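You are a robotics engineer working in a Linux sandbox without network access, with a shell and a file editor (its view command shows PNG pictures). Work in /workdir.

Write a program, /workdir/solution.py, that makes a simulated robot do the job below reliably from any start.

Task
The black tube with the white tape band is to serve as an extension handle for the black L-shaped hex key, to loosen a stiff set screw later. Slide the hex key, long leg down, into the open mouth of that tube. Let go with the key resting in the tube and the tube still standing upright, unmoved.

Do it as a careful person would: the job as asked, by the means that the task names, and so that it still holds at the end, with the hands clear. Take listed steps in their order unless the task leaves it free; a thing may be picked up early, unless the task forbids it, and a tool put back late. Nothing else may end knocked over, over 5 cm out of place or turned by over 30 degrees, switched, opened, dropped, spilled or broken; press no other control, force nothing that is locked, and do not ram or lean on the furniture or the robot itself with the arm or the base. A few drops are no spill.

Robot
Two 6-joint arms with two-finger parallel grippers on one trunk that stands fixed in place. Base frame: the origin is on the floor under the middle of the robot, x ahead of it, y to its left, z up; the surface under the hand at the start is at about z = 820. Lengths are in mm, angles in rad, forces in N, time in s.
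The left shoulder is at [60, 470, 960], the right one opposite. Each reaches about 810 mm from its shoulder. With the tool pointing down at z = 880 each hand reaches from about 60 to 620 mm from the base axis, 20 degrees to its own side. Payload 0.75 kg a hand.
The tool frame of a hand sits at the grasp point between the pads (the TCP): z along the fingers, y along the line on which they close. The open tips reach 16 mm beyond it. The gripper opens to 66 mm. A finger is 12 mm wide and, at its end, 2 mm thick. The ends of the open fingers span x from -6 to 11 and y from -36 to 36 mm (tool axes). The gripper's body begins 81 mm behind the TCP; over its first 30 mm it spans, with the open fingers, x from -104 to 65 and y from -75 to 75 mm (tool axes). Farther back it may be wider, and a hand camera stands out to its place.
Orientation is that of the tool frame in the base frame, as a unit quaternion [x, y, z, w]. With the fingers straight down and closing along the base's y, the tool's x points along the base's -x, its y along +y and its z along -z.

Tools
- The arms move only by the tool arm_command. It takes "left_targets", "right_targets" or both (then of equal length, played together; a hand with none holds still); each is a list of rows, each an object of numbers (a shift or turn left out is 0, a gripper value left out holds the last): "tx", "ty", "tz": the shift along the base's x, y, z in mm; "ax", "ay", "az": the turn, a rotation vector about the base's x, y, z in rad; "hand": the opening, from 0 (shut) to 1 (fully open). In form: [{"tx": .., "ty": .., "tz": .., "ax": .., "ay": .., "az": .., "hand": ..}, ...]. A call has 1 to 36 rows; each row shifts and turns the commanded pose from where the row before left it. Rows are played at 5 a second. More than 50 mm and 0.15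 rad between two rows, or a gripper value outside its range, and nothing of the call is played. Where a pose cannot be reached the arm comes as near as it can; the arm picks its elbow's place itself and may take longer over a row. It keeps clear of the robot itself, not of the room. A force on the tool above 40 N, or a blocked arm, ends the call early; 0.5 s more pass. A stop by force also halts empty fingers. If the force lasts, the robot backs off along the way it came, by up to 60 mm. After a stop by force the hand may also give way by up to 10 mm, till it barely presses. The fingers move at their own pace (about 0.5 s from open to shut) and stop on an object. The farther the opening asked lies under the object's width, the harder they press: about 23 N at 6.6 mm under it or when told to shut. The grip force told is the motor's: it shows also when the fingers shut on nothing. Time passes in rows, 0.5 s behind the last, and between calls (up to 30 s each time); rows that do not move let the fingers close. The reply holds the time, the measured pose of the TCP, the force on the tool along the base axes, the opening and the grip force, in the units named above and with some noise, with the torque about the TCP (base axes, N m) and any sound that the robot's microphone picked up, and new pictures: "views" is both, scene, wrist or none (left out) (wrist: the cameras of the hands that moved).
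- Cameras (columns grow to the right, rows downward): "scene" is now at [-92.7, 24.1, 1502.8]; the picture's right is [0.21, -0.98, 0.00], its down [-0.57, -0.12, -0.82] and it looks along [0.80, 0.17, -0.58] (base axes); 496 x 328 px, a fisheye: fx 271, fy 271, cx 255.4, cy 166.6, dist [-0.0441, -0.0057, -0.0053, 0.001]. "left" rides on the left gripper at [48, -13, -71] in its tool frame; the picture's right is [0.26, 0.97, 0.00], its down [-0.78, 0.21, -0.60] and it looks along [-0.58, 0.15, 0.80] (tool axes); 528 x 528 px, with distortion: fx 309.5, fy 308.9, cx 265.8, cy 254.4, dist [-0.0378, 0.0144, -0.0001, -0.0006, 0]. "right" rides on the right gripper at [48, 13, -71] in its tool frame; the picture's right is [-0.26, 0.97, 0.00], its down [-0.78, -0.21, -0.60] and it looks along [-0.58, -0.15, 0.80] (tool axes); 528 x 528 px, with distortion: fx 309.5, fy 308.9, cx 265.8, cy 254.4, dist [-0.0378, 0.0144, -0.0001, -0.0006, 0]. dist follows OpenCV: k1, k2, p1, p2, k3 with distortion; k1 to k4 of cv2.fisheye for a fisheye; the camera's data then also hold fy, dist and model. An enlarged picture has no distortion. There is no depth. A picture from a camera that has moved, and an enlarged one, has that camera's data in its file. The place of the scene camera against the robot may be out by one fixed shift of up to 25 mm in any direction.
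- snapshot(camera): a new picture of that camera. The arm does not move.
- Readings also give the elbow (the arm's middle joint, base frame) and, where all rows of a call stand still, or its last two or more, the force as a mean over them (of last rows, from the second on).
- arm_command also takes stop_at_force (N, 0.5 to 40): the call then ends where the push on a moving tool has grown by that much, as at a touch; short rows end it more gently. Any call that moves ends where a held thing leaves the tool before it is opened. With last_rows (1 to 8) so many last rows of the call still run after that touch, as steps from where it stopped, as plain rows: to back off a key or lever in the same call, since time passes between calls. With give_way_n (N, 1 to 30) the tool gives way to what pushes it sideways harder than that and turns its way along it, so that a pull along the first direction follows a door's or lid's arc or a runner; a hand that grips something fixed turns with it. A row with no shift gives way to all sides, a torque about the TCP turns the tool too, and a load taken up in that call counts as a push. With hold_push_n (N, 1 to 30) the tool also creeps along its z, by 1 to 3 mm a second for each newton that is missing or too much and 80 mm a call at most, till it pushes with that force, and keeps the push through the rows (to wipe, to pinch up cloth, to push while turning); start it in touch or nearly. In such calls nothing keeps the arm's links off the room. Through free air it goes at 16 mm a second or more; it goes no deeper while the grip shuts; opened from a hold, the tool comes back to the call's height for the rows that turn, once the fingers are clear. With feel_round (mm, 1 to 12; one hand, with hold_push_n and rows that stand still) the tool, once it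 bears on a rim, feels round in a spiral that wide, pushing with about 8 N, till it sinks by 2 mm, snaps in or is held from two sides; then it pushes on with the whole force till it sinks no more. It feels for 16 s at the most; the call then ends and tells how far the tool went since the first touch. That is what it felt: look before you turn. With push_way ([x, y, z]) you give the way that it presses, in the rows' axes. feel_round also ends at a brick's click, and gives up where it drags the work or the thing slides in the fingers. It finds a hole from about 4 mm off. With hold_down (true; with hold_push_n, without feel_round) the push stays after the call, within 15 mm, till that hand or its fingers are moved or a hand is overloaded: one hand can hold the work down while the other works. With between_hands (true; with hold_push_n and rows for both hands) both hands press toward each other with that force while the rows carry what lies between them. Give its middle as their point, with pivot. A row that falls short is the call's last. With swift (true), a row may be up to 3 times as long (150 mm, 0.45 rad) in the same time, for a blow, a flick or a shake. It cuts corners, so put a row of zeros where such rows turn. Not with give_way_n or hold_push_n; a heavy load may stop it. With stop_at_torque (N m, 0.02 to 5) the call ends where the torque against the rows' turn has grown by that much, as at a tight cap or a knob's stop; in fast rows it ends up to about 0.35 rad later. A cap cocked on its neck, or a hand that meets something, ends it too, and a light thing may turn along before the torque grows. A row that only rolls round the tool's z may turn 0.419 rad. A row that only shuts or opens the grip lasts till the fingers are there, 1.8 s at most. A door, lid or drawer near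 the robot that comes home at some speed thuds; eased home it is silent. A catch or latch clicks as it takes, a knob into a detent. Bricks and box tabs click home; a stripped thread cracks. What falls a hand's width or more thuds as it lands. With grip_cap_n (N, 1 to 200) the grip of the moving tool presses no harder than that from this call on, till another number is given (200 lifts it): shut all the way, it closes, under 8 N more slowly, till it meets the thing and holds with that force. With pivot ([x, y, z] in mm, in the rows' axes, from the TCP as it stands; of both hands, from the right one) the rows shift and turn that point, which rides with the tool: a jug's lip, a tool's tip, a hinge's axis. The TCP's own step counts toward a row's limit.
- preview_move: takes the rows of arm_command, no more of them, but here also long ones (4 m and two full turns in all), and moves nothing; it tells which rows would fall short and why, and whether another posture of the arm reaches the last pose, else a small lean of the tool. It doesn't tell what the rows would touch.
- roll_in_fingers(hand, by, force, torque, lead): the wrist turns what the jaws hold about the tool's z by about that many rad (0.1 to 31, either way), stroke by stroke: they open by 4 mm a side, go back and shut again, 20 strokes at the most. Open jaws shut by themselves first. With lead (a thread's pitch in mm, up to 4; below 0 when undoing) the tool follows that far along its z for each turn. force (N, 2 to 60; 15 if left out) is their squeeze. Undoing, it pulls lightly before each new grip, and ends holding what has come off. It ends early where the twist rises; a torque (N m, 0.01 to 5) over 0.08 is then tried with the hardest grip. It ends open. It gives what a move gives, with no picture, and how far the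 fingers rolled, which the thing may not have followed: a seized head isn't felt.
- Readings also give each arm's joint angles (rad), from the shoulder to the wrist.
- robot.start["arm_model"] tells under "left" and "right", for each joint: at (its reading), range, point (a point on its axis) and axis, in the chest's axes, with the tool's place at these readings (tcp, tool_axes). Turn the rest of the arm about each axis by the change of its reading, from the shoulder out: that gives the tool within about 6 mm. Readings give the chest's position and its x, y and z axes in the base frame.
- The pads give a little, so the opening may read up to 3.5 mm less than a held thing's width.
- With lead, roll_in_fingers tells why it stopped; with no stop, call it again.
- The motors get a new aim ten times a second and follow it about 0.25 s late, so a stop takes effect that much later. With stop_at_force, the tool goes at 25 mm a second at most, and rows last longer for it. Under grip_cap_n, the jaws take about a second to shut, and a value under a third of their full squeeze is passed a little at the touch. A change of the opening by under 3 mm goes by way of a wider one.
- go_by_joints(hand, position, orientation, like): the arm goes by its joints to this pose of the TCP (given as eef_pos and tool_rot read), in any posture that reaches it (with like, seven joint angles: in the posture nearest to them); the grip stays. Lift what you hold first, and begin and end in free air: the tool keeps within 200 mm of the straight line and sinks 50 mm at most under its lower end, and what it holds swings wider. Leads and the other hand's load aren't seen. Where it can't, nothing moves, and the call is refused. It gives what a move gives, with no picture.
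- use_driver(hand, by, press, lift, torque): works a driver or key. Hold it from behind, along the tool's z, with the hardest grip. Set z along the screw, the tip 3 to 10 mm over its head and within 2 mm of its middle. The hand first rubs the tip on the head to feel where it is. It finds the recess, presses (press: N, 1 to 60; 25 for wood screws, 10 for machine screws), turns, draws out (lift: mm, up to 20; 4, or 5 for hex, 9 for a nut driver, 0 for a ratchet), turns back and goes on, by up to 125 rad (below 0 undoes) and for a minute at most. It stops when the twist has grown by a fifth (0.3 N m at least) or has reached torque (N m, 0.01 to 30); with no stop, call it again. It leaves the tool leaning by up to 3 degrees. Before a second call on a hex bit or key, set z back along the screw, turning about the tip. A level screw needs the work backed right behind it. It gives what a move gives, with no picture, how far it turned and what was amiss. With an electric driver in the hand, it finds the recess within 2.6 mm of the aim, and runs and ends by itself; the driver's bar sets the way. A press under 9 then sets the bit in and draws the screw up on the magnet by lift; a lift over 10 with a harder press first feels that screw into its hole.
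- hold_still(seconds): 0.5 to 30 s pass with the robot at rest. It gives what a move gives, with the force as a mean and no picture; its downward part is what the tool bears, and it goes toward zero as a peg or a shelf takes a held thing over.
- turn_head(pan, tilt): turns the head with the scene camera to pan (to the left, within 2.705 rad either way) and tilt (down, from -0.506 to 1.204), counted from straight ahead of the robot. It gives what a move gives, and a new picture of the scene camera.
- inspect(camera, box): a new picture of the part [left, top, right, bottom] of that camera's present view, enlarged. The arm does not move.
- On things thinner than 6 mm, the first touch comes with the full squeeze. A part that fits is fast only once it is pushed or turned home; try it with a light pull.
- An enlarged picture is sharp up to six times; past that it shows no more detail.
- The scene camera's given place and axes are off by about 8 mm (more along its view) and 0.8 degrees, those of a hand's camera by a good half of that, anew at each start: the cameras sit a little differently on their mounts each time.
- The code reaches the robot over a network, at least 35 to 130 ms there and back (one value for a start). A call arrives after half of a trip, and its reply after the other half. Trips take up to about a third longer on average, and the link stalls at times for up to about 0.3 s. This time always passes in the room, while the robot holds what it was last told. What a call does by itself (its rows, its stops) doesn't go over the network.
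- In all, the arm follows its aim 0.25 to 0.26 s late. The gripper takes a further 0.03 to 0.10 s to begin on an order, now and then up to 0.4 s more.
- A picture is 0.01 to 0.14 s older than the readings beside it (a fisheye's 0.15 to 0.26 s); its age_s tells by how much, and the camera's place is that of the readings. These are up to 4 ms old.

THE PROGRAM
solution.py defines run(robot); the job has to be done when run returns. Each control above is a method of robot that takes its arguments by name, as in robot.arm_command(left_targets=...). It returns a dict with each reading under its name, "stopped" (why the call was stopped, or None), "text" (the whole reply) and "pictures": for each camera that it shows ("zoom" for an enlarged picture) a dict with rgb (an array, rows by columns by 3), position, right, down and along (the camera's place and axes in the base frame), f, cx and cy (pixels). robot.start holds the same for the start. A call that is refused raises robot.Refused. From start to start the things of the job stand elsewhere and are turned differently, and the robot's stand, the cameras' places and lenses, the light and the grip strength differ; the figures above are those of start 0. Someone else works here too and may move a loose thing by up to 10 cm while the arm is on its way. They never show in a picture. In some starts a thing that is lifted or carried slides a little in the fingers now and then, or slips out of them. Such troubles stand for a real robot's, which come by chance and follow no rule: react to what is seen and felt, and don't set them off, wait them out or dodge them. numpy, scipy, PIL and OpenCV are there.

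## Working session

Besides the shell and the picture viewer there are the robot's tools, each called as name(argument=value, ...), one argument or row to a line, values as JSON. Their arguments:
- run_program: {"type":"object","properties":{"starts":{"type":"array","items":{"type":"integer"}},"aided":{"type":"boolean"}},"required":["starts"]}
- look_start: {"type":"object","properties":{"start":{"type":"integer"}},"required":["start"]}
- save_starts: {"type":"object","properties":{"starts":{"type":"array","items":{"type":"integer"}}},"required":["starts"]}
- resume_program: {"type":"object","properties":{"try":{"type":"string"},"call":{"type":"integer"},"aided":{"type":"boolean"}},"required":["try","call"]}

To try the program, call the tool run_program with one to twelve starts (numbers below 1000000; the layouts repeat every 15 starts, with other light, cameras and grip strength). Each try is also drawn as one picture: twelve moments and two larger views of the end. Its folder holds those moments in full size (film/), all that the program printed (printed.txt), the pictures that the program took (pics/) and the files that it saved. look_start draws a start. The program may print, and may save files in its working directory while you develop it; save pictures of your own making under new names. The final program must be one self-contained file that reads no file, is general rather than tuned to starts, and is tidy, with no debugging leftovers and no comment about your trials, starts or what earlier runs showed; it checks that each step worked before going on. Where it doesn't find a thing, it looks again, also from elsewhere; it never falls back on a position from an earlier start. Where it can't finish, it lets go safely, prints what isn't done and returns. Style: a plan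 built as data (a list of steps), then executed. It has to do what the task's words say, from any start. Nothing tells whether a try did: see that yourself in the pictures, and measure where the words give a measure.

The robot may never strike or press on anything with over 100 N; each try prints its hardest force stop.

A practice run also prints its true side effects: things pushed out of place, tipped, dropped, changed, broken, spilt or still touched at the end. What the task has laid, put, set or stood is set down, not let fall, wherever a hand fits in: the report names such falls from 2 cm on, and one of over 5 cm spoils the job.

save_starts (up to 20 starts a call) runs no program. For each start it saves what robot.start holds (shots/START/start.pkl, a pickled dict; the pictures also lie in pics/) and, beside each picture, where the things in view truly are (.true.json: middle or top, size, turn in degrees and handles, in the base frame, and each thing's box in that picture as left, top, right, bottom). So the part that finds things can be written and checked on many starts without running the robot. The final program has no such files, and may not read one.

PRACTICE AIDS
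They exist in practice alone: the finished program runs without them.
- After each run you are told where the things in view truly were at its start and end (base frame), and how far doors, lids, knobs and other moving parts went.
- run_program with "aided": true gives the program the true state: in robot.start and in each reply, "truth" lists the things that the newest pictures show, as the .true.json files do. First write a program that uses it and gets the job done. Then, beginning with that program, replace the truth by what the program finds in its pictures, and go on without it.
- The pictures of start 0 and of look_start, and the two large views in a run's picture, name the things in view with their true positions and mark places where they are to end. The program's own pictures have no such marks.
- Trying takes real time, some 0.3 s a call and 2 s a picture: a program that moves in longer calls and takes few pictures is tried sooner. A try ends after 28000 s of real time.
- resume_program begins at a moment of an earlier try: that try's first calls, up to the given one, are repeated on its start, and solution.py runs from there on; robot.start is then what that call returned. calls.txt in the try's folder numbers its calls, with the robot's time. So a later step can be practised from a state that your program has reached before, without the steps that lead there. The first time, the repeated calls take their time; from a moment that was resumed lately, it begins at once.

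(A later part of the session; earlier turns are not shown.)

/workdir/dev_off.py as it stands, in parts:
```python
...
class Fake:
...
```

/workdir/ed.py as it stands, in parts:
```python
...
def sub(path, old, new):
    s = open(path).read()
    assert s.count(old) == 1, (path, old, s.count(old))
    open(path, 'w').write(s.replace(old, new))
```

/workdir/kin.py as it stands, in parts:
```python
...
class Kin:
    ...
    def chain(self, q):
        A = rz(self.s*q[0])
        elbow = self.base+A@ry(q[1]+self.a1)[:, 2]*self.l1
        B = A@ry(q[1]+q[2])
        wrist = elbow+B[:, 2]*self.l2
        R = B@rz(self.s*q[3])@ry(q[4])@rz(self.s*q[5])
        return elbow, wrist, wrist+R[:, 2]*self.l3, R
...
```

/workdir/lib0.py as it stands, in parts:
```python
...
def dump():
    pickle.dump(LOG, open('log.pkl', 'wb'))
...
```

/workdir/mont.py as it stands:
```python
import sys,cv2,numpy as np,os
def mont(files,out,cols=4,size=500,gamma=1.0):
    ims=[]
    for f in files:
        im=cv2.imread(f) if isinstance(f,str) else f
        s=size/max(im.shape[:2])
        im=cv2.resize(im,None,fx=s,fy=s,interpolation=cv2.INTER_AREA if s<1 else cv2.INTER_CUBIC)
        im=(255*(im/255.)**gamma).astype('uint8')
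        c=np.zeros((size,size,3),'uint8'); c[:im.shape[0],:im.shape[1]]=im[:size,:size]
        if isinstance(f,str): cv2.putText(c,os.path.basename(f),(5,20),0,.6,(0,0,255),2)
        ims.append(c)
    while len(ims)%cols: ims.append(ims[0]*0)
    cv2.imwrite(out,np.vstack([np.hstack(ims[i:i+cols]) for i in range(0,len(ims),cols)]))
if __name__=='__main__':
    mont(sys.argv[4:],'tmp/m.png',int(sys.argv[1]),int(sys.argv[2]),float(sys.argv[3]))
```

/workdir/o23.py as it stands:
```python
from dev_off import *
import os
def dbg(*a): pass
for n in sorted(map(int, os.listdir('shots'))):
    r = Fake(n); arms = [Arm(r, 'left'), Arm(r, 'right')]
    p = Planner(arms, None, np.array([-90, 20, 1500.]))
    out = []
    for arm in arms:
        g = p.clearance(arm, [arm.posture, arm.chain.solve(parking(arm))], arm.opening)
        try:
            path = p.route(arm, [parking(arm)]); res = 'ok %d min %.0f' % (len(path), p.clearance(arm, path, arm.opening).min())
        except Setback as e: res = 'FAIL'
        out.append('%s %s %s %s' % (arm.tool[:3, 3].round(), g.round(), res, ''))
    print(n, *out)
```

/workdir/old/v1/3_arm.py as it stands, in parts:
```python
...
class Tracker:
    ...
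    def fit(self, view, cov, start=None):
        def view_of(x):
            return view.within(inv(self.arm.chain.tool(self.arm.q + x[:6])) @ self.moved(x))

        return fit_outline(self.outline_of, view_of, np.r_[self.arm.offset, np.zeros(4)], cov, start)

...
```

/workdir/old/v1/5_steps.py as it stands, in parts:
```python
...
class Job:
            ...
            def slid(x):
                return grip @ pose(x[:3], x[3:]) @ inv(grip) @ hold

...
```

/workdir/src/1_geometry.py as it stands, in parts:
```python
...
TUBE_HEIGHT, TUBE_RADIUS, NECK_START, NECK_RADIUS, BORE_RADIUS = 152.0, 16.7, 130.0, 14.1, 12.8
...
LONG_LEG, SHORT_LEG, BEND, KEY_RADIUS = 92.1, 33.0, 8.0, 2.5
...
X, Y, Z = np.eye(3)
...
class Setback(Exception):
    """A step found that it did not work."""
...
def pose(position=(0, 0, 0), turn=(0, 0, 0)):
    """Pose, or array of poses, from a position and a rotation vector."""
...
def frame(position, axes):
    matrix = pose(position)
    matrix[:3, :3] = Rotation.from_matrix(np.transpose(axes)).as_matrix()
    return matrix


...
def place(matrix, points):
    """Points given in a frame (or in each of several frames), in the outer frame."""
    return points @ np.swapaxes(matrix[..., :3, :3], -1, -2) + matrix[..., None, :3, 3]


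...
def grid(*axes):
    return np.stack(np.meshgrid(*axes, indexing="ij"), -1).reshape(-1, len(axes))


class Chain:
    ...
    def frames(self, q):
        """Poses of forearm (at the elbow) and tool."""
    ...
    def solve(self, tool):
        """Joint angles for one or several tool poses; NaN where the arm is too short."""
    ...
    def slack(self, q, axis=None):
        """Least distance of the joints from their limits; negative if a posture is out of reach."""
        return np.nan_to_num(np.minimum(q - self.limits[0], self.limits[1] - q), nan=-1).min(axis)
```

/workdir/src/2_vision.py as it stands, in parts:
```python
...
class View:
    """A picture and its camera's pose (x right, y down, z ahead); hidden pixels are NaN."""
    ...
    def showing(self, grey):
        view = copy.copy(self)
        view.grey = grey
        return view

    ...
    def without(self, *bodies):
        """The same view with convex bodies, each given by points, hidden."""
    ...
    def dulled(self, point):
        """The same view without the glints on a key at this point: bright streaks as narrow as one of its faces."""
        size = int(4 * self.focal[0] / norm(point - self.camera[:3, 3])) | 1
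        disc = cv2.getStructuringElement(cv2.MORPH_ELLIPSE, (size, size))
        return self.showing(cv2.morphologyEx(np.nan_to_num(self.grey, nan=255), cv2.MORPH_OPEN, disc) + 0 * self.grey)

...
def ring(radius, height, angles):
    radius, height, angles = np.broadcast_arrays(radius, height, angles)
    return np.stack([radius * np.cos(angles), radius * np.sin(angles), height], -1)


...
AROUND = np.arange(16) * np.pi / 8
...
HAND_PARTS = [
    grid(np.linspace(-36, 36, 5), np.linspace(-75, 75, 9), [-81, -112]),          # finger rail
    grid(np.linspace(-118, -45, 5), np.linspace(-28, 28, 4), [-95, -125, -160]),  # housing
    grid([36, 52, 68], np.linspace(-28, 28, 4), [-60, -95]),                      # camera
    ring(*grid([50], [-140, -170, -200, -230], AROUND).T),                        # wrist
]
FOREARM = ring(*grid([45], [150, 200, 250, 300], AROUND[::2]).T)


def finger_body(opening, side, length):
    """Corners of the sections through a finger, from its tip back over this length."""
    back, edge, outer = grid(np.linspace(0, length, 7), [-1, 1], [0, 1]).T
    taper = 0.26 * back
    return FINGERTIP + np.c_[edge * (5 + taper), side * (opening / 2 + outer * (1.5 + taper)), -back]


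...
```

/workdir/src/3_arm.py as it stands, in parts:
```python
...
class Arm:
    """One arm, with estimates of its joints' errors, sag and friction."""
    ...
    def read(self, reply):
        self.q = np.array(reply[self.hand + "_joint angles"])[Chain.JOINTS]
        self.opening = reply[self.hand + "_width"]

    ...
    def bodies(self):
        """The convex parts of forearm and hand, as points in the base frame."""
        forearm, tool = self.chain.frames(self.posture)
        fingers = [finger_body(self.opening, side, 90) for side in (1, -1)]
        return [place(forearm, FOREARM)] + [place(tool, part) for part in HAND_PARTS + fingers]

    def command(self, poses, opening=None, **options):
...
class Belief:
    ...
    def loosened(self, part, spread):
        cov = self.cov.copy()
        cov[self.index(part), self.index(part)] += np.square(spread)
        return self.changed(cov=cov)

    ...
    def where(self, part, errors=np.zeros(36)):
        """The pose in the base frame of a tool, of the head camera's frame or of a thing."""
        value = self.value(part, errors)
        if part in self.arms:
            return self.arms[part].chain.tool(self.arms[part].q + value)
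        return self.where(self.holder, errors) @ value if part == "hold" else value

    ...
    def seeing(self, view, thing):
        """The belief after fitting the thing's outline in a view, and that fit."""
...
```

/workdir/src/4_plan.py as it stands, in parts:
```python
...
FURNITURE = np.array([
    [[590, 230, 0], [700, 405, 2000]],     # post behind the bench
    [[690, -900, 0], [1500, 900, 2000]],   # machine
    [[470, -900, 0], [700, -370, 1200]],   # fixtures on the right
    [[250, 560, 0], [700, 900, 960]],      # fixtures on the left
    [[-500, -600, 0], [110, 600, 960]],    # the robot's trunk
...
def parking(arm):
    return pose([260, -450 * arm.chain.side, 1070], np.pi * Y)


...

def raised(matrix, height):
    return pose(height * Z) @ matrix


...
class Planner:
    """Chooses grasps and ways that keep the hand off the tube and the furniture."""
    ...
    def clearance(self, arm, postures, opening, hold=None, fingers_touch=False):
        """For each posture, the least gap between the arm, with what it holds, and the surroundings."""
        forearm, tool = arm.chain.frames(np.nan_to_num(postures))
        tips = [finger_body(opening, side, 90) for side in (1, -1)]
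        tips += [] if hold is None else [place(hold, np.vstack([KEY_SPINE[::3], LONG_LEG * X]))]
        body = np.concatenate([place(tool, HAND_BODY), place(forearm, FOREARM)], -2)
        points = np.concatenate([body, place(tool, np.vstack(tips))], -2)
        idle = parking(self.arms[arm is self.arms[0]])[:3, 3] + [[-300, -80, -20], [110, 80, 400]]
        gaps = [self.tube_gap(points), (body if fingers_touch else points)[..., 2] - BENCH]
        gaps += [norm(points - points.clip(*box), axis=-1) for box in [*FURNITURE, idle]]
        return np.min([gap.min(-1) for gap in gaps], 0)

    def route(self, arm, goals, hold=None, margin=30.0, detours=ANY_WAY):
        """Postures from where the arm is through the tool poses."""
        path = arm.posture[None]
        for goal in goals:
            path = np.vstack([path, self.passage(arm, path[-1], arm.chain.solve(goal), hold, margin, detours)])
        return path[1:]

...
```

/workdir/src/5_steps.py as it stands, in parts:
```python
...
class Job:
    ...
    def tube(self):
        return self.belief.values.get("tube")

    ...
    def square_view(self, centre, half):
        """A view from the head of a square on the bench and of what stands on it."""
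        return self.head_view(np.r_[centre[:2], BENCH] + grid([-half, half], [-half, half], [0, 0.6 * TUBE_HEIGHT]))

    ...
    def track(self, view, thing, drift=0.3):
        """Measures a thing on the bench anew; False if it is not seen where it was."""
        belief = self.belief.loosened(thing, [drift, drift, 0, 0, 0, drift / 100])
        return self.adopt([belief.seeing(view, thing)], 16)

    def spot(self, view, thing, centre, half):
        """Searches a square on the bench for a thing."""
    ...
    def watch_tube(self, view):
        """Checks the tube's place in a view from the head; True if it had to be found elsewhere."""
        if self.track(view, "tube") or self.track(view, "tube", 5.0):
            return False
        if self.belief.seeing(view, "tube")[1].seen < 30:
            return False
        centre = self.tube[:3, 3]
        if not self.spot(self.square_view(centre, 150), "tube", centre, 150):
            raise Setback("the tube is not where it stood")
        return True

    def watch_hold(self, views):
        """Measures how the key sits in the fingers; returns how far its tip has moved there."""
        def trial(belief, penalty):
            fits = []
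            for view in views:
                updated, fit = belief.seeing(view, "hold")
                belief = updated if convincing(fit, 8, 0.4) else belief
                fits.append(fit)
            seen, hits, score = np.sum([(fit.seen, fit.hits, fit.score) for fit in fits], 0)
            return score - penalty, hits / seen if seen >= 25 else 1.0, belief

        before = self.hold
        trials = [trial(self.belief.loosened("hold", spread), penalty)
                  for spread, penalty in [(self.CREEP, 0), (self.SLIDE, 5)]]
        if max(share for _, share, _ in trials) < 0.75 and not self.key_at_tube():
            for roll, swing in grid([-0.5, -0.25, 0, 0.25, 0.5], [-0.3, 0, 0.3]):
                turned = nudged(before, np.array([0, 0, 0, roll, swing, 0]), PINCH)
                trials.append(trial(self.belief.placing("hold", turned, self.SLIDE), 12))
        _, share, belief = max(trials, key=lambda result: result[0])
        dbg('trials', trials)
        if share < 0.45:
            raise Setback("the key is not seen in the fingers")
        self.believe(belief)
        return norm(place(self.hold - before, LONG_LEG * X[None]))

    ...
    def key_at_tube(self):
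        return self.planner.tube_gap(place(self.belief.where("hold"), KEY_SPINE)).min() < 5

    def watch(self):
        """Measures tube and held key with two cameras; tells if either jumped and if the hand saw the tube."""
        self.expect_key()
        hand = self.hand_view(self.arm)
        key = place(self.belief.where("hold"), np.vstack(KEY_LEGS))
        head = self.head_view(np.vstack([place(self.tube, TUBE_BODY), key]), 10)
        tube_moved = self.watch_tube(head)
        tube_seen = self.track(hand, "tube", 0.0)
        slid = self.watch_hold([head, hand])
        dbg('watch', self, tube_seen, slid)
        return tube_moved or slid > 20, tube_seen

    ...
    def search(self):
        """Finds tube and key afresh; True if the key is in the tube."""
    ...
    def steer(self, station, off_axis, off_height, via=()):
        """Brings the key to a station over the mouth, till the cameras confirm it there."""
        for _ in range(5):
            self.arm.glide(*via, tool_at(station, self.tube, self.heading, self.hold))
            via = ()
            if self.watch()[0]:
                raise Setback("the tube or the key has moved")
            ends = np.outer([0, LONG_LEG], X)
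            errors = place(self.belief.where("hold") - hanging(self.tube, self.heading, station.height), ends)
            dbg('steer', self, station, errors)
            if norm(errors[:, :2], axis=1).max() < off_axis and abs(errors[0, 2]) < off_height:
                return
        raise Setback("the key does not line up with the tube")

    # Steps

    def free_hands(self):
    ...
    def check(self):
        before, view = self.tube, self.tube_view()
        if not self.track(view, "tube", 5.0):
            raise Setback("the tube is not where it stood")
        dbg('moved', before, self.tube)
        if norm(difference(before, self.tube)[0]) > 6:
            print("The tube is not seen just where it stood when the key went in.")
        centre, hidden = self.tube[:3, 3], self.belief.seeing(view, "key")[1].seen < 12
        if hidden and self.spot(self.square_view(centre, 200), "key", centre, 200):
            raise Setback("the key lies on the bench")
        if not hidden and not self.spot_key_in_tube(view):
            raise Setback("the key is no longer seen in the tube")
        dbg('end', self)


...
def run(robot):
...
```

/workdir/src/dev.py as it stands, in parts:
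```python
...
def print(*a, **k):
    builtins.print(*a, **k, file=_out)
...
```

View /workdir/tmp/m.png

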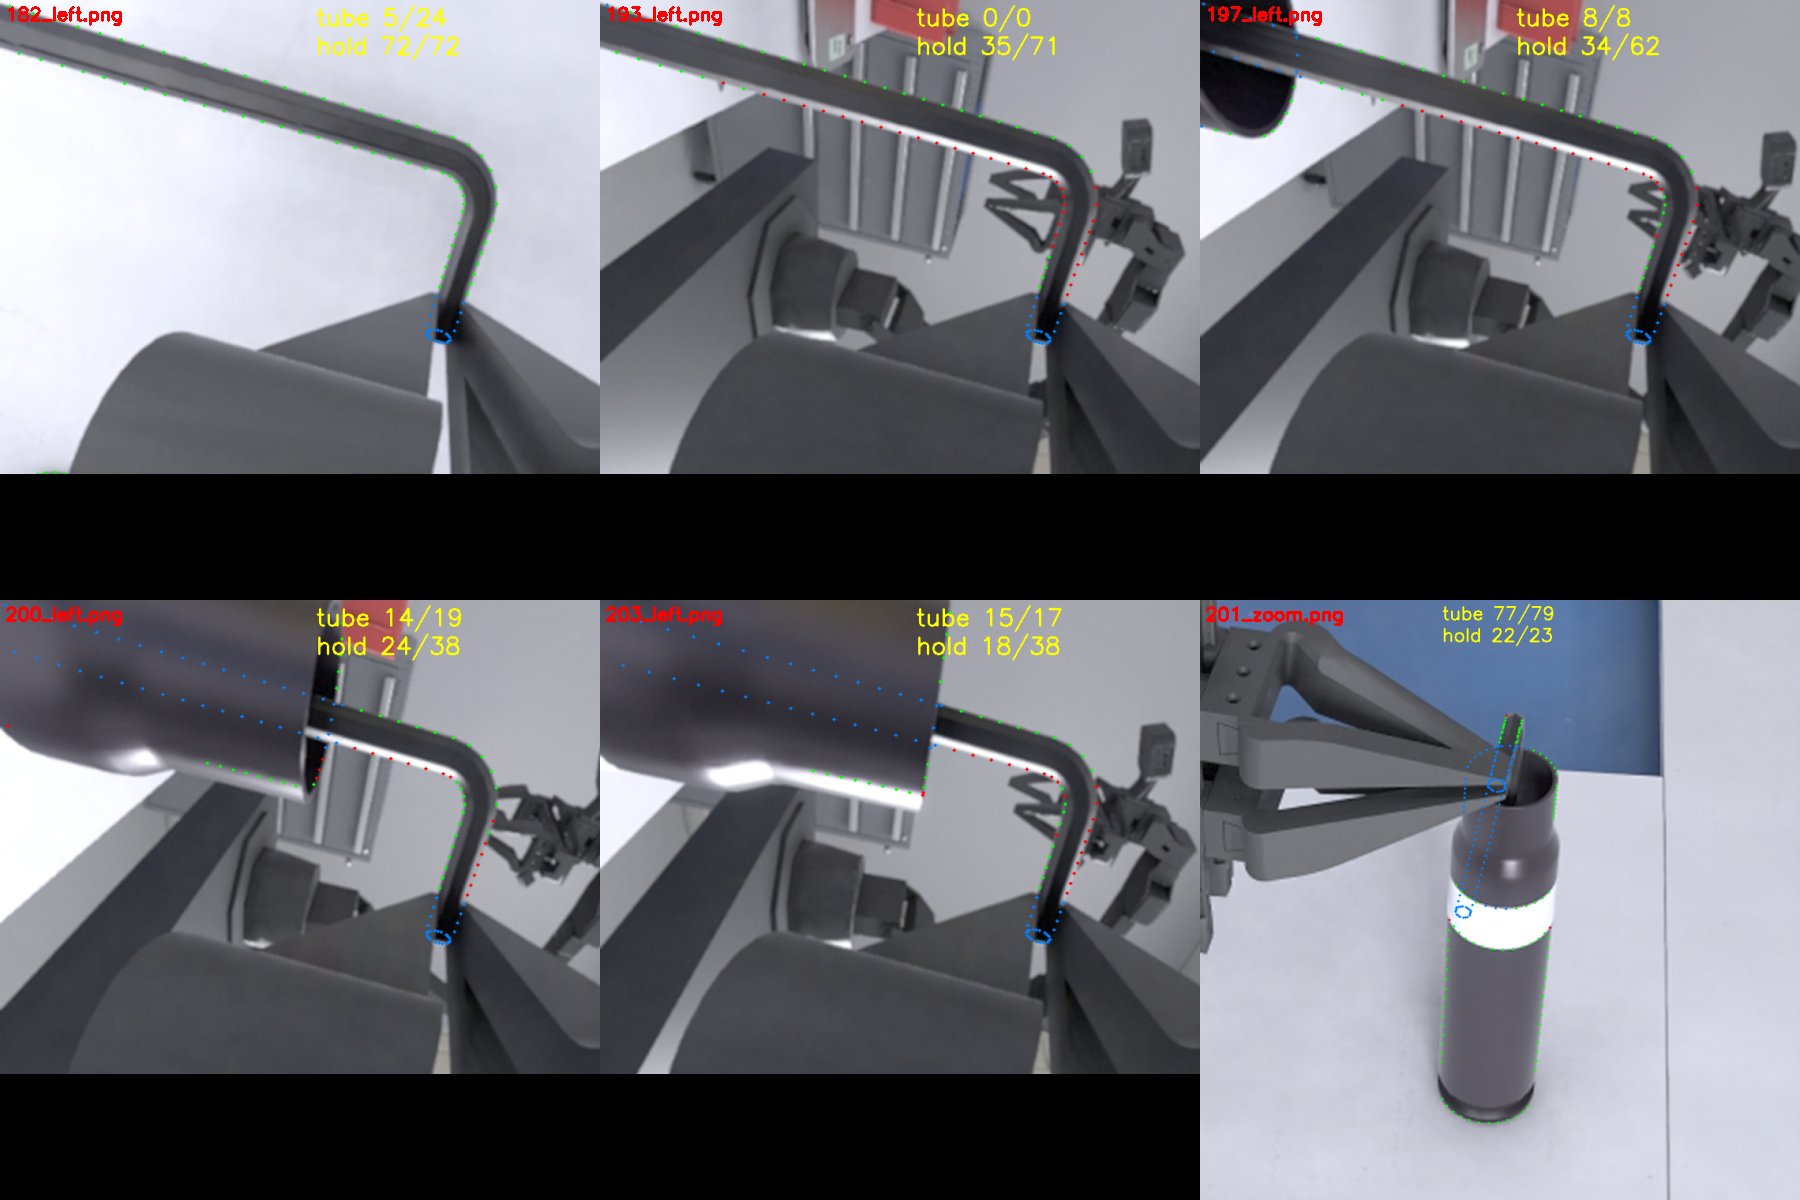

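```bash
cd /workdir && python - <<'EOF'
import glob,re,collections
import numpy as np
rows=collections.defaultdict(list)
for f in sorted(glob.glob('runs/02[5-9]_*/out.txt')+glob.glob('runs/03*/out.txt')):
    L=open(f).read().split('\n'); prev=None
    for i,l in enumerate(L):
        m=re.search(r'watch . hyp (\d+)/(\d+) ([\d.]+) \((-?\d+) (-?\d+)\).*roll (\S+) piv (\S+)',l)
        if m:
            s=re.match(r'\s+steer (\S+)',L[i+1]); st=float(s.group(1)) if s else None
            roll,piv=float(m[6]),float(m[7])
            if st is not None: rows[min(st,100)].append((f[5:16],int(m[1]),float(m[3]),int(m[4]),int(m[5]),round(roll-prev[0],1),round(piv-prev[1],1)))
            prev=(roll,piv)
for st,r in rows.items():
    sh=np.array([x[2] for x in r]); print(st,len(r),'share pct',np.percentile(sh,[0,5,25,50]).round(2),'creep score',np.percentile([x[3] for x in r],[0,5,50]))
    for x in r:
        if x[1] or x[2]<0.62: print('    ',x)
EOF
```

```text
100 58 share pct [0.7  0.78 0.85 0.9 ] creep score [ 63.    80.85 123.  ]
     ('027_start28', 1, 0.95, 63, 133, 4.3, 0.8)
     ('028_start32', 1, 0.99, 127, 128, 0.4, -1.9)
     ('029_start47', 1, 0.95, 79, 126, 3.8, -0.3)
     ('029_start53', 1, 0.84, 93, 94, 0.0, -0.8)
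     ('034_start84', 1, 0.94, 124, 134, 2.1, 0.5)
66.0 45 share pct [0.63 0.68 0.85 0.89] creep score [59.  65.2 89. ]
     ('027_start24', 1, 0.96, 72, 99, 3.8, 0.9)
     ('028_start42', 1, 0.94, 76, 88, -2.4, 0.8)
     ('029_start44', 1, 0.79, 73, 75, 1.7, 0.5)
     ('034_start84', 1, 0.9, 64, 90, 3.9, 1.2)
24.0 43 share pct [0.55 0.68 0.77 0.84] creep score [26.  32.1 43. ]
     ('026_start10', 0, 0.55, 26, 21, 0.0, -0.1)
2.5 43 share pct [0.67 0.84 1.   1.  ] creep score [ 5.   8.2 14. ]
```

```bash
cd /workdir && cat ed.py && python - <<'EOF'
from ed import *
sub(V, '''FOREARM = ring(*grid([45], [150, 200, 250, 300], AROUND[::2]).T)
''', '''FOREARM = ring(*grid([45], [150, 200, 250, 300], AROUND[::2]).T)
ELBOW = ring(*grid([62], [-60, 80], AROUND).T)
''')
sub(A, '''        """The convex parts of forearm and hand, as points in the base frame."""
        forearm, tool = self.chain.frames(self.posture)
        fingers = [finger_body(self.opening, side, 90) for side in (1, -1)]
        return [place(forearm, FOREARM)] + [place(tool, part) for part in HAND_PARTS + fingers]
''', '''        """The convex parts of arm and hand, as points in the base frame."""
        forearm, tool = self.chain.frames(self.posture)
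        links = [np.vstack([place(forearm, ELBOW), other_end])
                 for other_end in (place(forearm, FOREARM), self.chain.shoulder + ELBOW)]
        fingers = [finger_body(self.opening, side, 90) for side in (1, -1)]
        return links + [place(tool, part) for part in HAND_PARTS + fingers]
''')
sub(P, '''def raised(matrix, height):''', '''def box_gap(points, box):
    """Distance from a box given by two corners; negative inside it."""
    beyond = np.maximum(box[0] - points, points - box[1])
    return norm(beyond.clip(0), axis=-1) + beyond.max(-1).clip(None, 0)


def raised(matrix, height):''')
sub(P, '''gaps += [norm(points - points.clip(*box), axis=-1) for box in [*FURNITURE, idle]]''', '''gaps += [box_gap(points, box) for box in [*FURNITURE, idle]]''')
EOF
python o23.py | grep -E "^(74|134|12) |FAIL"
cat > o25.py <<'EOF'
exec(open('dev_off.py').read())
dbg = lambda *a: None
ims = []
for run_, picks in [('034_start81', [0, 1, 11]), ('034_start84', [0, 11, 36]), ('029_start50', [0, 1]), ('029_start47', [0])]:
    log = pickle.load(open(f'runs/{run_}/log.pkl', 'rb'))
    class R: start = log[0][2]
    arms = [Arm(R, 'left'), Arm(R, 'right')]
    for n in picks:
        for _, _, r in log[:n+1]:
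            for a in arms:
                if a.hand+'_joint angles' in r: a.read(r)
        p = log[n][2]['pictures']; p = p.get('zoom') or p['scene']
        v = View('head', p).without(*[b for a in arms for b in a.bodies()])
        im = (255*(p['rgb'][..., ::-1]/255)**.7).astype('uint8').copy(); m = np.isnan(v.grey).astype('uint8'); im[(m-cv2.erode(m, np.ones((3, 3)))) > 0] = (255, 0, 255)
        cv2.imwrite(f'tmp/k{len(ims)}.png', im); ims.append(f'tmp/k{len(ims)}.png')
EOF
python o25.py && python mont.py 3 560 1 tmp/k[0-8].png
```

```text
G, V, A, P, S = ('/workdir/src/' + n for n in ('1_geometry.py', '2_vision.py', '3_arm.py', '4_plan.py', '5_steps.py'))
D = '/workdir/src/dev.py'
def sub(path, old, new):
    s = open(path).read()
    assert s.count(old) == 1, (path, old, s.count(old))
    open(path, 'w').write(s.replace(old, new))
12 [ 346.   75. 1015.] [26. 82.] ok 17 min 28  [ 396. -284. 1064.] [39. 82.] ok 12 min 30 
74 [ 328.  343. 1135.] [143.  82.] ok 8 min 82  [ 396. -469. 1037.] [-45.  82.] ok 7 min -28 
134 [ 301.  338. 1076.] [87. 82.] ok 7 min 82  [ 396. -469. 1037.] [-45.  82.] ok 7 min -28 
```

View /workdir/tmp/m.png

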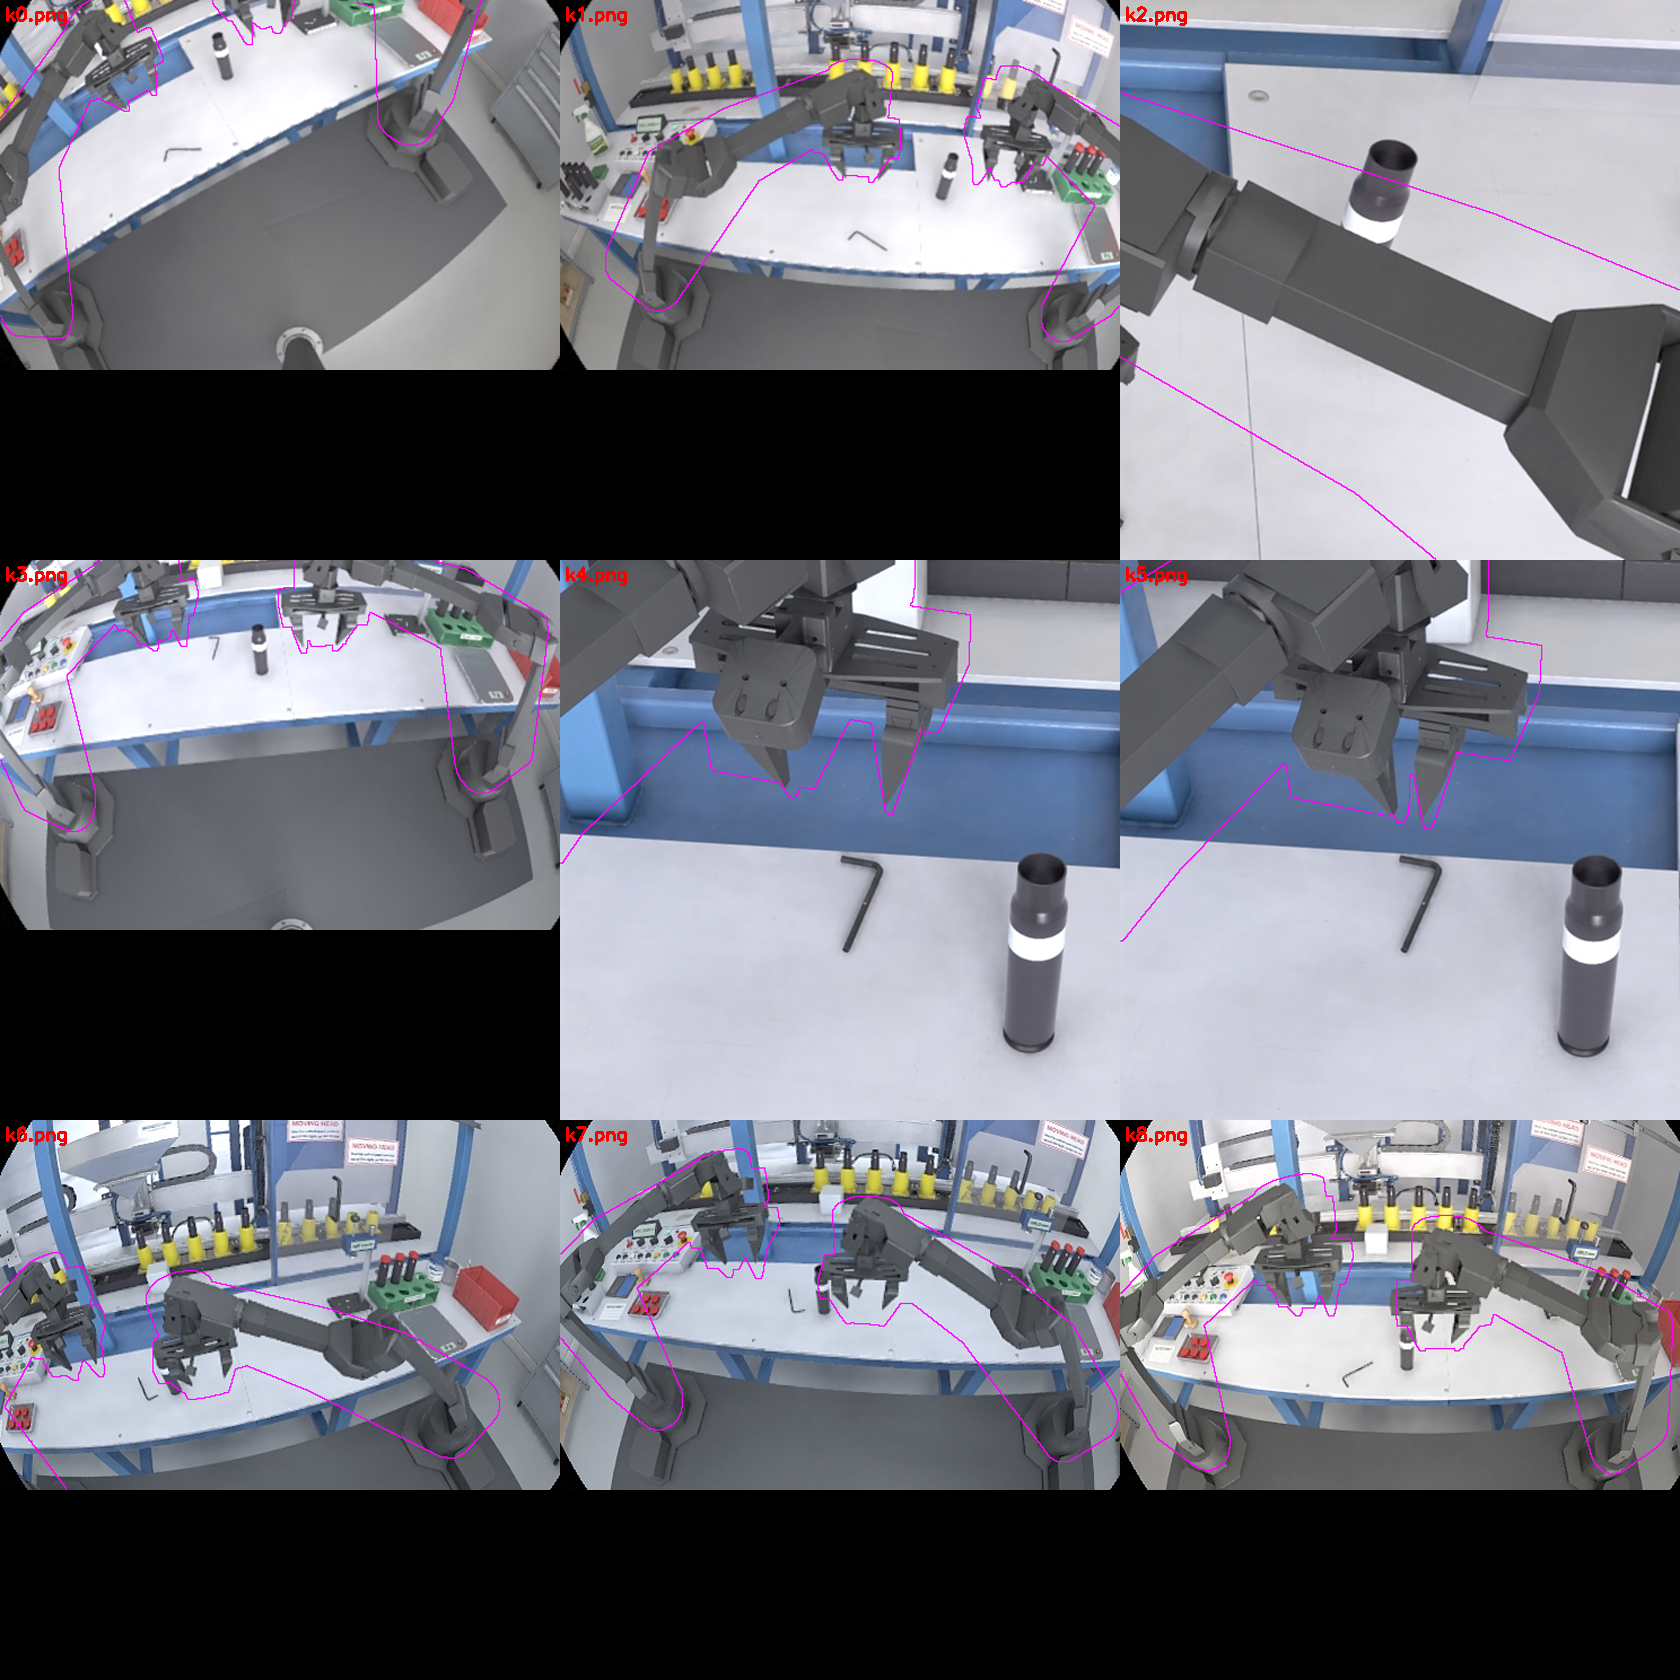

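```bash
cd /workdir && python - <<'EOF'
from ed import *
sub(V, '''ELBOW = ring(*grid([62], [-60, 80], AROUND).T)
''', '''FOREARM_PARTS = [FOREARM, ring(*grid([28], [0, 300], AROUND).T), ring(*grid([46], [-30, 72], AROUND).T)]
BAR_END = grid(*[[-24, 24]] * 3)
''')
sub(A, '''        links = [np.vstack([place(forearm, ELBOW), other_end])
                 for other_end in (place(forearm, FOREARM), self.chain.shoulder + ELBOW)]
        fingers = [finger_body(self.opening, side, 90) for side in (1, -1)]
        return links + [place(tool, part) for part in HAND_PARTS + fingers]
''', '''        upper_arm = np.vstack([self.chain.shoulder + BAR_END, forearm[:3, 3] + BAR_END])
        fingers = [finger_body(self.opening, side, 90) for side in (1, -1)]
        return ([upper_arm] + [place(forearm, part) for part in FOREARM_PARTS]
                + [place(tool, part) for part in HAND_PARTS + fingers])
''')
EOF
python o25.py && python mont.py 3 600 1 tmp/k[0-3].png tmp/k[78].png
```

```text
(no output)
```

View /workdir/tmp/m.png

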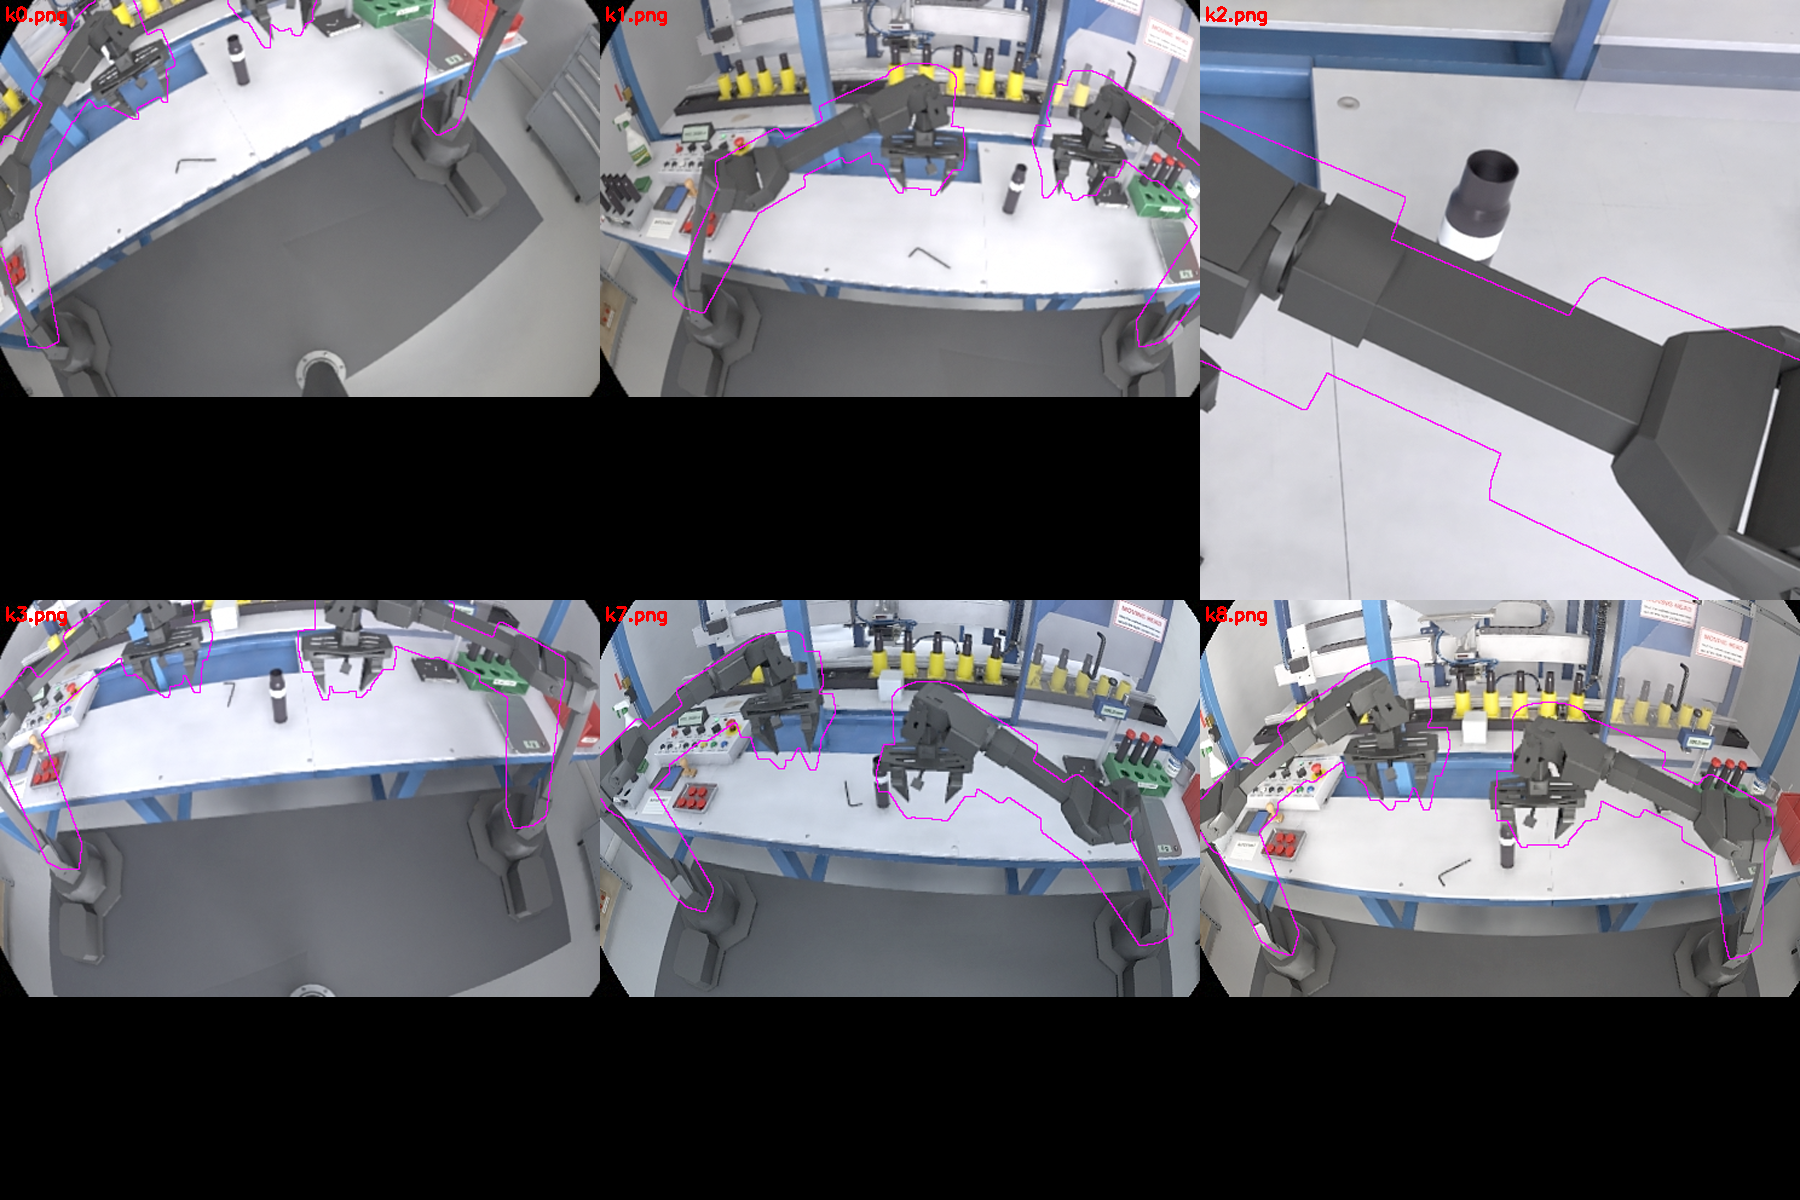

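```bash
cd /workdir && python - <<'EOF'
from ed import *
sub(V, "ring(*grid([28], [0, 300], AROUND).T), ring(*grid([46], [-30, 72], AROUND).T)]", "ring(*grid([35], [0, 300], AROUND).T), ring(*grid([50], [-30, 72], AROUND).T)]")
sub(S, '''        if self.belief.seeing(view, "tube")[1].seen < 30:
            return False
        centre = self.tube[:3, 3]
        if not self.spot(self.square_view(centre, 150), "tube", centre, 150):
            raise Setback("the tube is not where it stood")
        return True
''', '''        centre, fit = self.tube[:3, 3], self.belief.seeing(view, "tube")[1]
        if fit.seen < 30:
            return False
        if self.spot(self.square_view(centre, 150), "tube", centre, 150):
            return True
        if fit.hits < 20 or self.depth_in_tube() > 0:
            raise Setback("the tube does not stand as it did")
        return False
''')
sub(S, '''        before = self.hold
        trials = [trial(self.belief.loosened("hold", spread), penalty)
                  for spread, penalty in [(self.CREEP, 0), (self.SLIDE, 5)]]
''', '''        before = self.hold
        trials = [trial(self.belief.loosened("hold", spread), penalty)
                  for spread, penalty in [(self.CREEP, 0), (self.SLIDE, 5 + self.depth_in_tube() / 5)]]
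''')
sub(S, '''        """Measures how the key sits in the fingers; returns how far its tip has moved there."""
''', '''        """Measures how the key sits in the fingers; returns how far its tip has moved there.

        The more of the key the tube hides, the more evidence it takes to believe that it has slid.
        """
''')
sub(S, '''    def watch(self):''', '''    def depth_in_tube(self):
        """How far a held key's tip reaches down into the tube."""
        if self.hold is None or not self.key_at_tube():
            return 0
        return max(self.tube[2, 3] + TUBE_HEIGHT - place(self.belief.where("hold"), LONG_LEG * X[None])[0, 2], 0)

    def watch(self):''')
sub(S, '''            dbg('steer', self, station, errors)
            if norm(errors[:, :2], axis=1).max() < off_axis and abs(errors[0, 2]) < off_height:
                return
''', '''            dbg('steer', self, station, errors)
            astray = norm(errors[:, :2], axis=1).max()
            if astray < off_axis and abs(errors[0, 2]) < off_height:
                return
            if astray > BORE_RADIUS - 4 and self.depth_in_tube() > 40:
                raise Setback("the key is too far askew to be set right inside the tube")
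''')
sub(S, '''        if not self.track(view, "tube", 5.0):
            raise Setback("the tube is not where it stood")''', '''        if not self.track(view, "tube", 5.0):
            raise Setback("the tube does not stand as it did")''')
EOF
python o24.py | cut -c1-260 | sed -n '18,34p'
cat > o26.py <<'EOF'
exec(open('dev_off.py').read())
dbg = lambda *a: None
r = Fake(74); arms = [Arm(r, 'left'), Arm(r, 'right')]
p = Planner(arms, None, np.array([-90, 20, 1500.]))
rng = np.random.default_rng(1); bad = 0; n = 0
for k in range(300):
    arm = arms[k % 2]
    pos = np.array([rng.uniform(230, 450), -arm.chain.side*rng.uniform(-60, 560), rng.uniform(1000, 1160)])
    q = arm.chain.solve(pose(pos, np.pi*Y))
    if np.isnan(q).any(): continue
    arm.q = q; n += 1
    try: p.route(arm, [parking(arm)])
    except Setback as e: bad += 1; print(arm.hand, pos.round(), 'slack %.2f' % arm.chain.slack(q), p.clearance(arm, [q], 66))
print(bad, n)
EOF
python o26.py
```

```text
197 q [0.6  0.46 1.68 1.85 1.17 2.49]
    trials [(62, np.float64(0.65), np.float64(-0.8), np.float64(0.0)), (55, np.float64(0.67), np.float64(-0.8), np.float64(0.8))]
    (np.False_, False) corner [  0.14   0.47 220.56] tip [0.74 0.41] off [-0.14 -0.22  0.61 -0.08  1.55  0.08] 
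200 q [0.6  0.54 1.71 1.88 1.2  2.39]
    trials [(34, np.float64(0.59), np.float64(-0.8), np.float64(0.1)), (22, np.float64(0.7), np.float64(-8.4), np.float64(0.3))]
    (np.False_, False) corner [ -0.2    0.11 179.6 ] tip [0.14 0.36] off [-0.11 -0.23  0.63 -0.07  1.48  0.06] 
203 q [0.61 0.61 1.71 2.   1.32 2.3 ]
    trials [(25, np.float64(0.43), np.float64(-0.8), np.float64(0.0)), (9, np.float64(0.51), np.float64(-2.9), np.float64(0.2))]
    the key is not seen in the fingers corner [  0.29  -0.28 178.2 ] tip [ -1.46 -12.11] off [-0.1  -0.23  0.66 -0.04  1.48  0.04] 
206 q [0.62 0.67 1.7  2.08 1.42 2.25]
    the tube does not stand as it did corner [ -1.55   0.1  177.47] tip [ -5.49 -21.44] off [-0.1  -0.23  0.66 -0.04  1.48  0.04] 
210 q [0.62 0.48 1.67 2.05 1.32 2.44]
    trials [(73, np.float64(0.6), np.float64(-1.5), np.float64(-0.2)), (86, np.float64(0.68), np.float64(-2.8), np.float64(0.7)), (45, np.float64(0.39), np.float64(19.8), np.float64(-14.2)), (45, np.float64(0.36), np.float64(24.2), np.float64(-6.3)), (39, np.f
    (np.False_, False) corner [ -1.23  -0.51 267.79] tip [ -4.08 -19.33] off [-0.08 -0.18  0.63 -0.03  1.49  0.07] 
214 q [0.61 0.4  1.63 1.82 1.17 2.61]
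    trials [(91, np.float64(0.67), np.float64(-2.8), np.float64(0.7)), (88, np.float64(0.7), np.float64(-2.8), np.float64(0.5)), (41, np.float64(0.33), np.float64(22.6), np.float64(-15.2)), (39, np.float64(0.32), np.float64(23.6), np.float64(-5.6)), (42, np.fl
    (np.False_, False) corner [ -1.55  -1.12 266.18] tip [-1.4  -0.47] off [-0.07 -0.12  0.56 -0.04  1.52 -0.01] 
0 256
```

```bash
cd /workdir && nproc && cat > o27.py <<'EOF'
# replays logged runs with a variant of dulled(); prints shares and rolls of all watches
exec(open('dev_off.py').read())
class Replay:
    class Refused(Exception): pass
    def __init__(s, log): s.log, s.start, s.i = log, log[0][2], 0
    def __getattr__(s, name):
        def call(**kw):
            s.i += 1
            if name != 'arm_command':
                while s.i < len(s.log) and s.log[s.i][0] == 'arm_command': s.i += 1
            elif s.i < len(s.log) and s.log[s.i][0] != name: s.i -= 1
            if s.i >= len(s.log) or s.log[s.i][0] != name: raise KeyboardInterrupt(f'{s.i} {name}')
            return s.log[s.i][2]
        return call
def new_dulled(self, point):
    size = int(4 * self.focal[0] / norm(point - self.camera[:3, 3])) | 1
    disc = cv2.getStructuringElement(cv2.MORPH_ELLIPSE, (size, size))
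    darkest = cv2.erode(np.nan_to_num(self.grey, nan=255), disc)
    dull = cv2.dilate(darkest, disc)
    return self.showing(np.maximum(dull - 2 * (self.grey - dull - 10).clip(0), darkest))
if sys.argv[1] == 'new': View.dulled = new_dulled
def dbg(what, *a):
    if what == 'trials':
        b = max(a[0], key=lambda t: t[0]); h = b[2].values['hold']
        OUT.append((RB.i, b[1], b[0], np.degrees(np.arcsin(h[2, 0])), np.degrees(np.arctan2(h[2, 1], -h[0, 1]))))
    if what == 'adopt' and a[1] in (6, 12, 52) and a[0]:
        f = max((t[1] for t in a[0]), key=lambda f: f.score); FITS.append((RB.i, a[1], f.hits, f.seen))
_print = print
n = sys.argv[2]
OUT = []; FITS = []; MSG = []; RB = Replay(pickle.load(open(f'runs/{n}/log.pkl', 'rb'))); print = lambda *a: MSG.append(a[0])
try: run(RB)
except KeyboardInterrupt as e: MSG.append('diverged %s' % e)
pickle.dump((OUT, FITS, MSG), open(f'tmp/rp/{n}_{sys.argv[1]}.pkl', 'wb'))
EOF
mkdir -p tmp/rp; export OMP_NUM_THREADS=1; time (for d in runs/02[789]_start*; do for v in old new; do echo $v $(basename $d); done; done | xargs -P $(nproc) -L1 python o27.py)
```

```text
2
Still running in the background as job /tmp/bash_jobs.1000/fa8235f56719 (pid 9537).
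```

```bash
cd /workdir && ls tmp/rp | wc -l; cat > o28.py <<'EOF'
import pickle, glob, numpy as np
A=[];B=[];F=[]
for f in sorted(glob.glob('tmp/rp/*_new.pkl')):
    try: o = pickle.load(open(f.replace('_new','_old'),'rb'))
    except Exception: continue
    n = pickle.load(open(f,'rb'))
    do = {x[0]:x for x in o[0]}; 
    for x in n[0]:
        if x[0] in do: A.append(do[x[0]]); B.append(x)
    fo = {x[:2]:x for x in o[1]}
    for x in n[1]:
        if x[:2] in fo: F.append(fo[x[:2]][1:]+x[2:])
    if o[2][-1][:4] != 'Done' or n[2][-1][:4] != 'Done': print(f[7:], o[2][-1][:50], '|', n[2][-1][:50])
A,B,F=np.array(A),np.array(B),np.array(F)
print(len(A)); 
for X in A,B: print(np.percentile(X[:,1],[0,1,5,10,25,50]).round(2), X[:,2].mean())
print('roll diff', np.percentile(abs(A[:,3]-B[:,3]),[50,90,99,100]).round(2), 'piv', np.percentile(abs(A[:,4]-B[:,4]),[50,90,99,100]).round(2))
for k in (6,12,52):
    f=F[F[:,0]==k]; print(k,len(f),[np.percentile(f[:,i]/np.maximum(f[:,i+1],1),[0,5,25,50]).round(2) for i in (1,3)])
EOF
python o28.py
```

```text
53
027_start24_new.pkl diverged 134 go_by_joints | diverged 134 go_by_joints
027_start25_new.pkl diverged 47 go_by_joints | diverged 47 go_by_joints
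027_start27_new.pkl diverged 84 go_by_joints | diverged 84 go_by_joints
028_start42_new.pkl Done: the key hangs in the upright tube. | diverged 60 go_by_joints
207
[0.17 0.67 0.76 0.82 0.89 0.95] 95.39440118004012
[0.49 0.69 0.8  0.83 0.9  0.96] 95.78083862560341
roll diff [ 0.    0.04  0.58 19.84] piv [ 0.    0.11  3.51 44.81]
6 43 [array([0.04, 0.96, 1.  , 1.  ]), array([0.04, 0.96, 1.  , 1.  ])]
12 1 [array([0.93, 0.93, 0.93, 0.93]), array([0.93, 0.93, 0.93, 0.93])]
52 106 [array([0.91, 0.99, 1.  , 1.  ]), array([0.93, 0.99, 1.  , 1.  ])]
```

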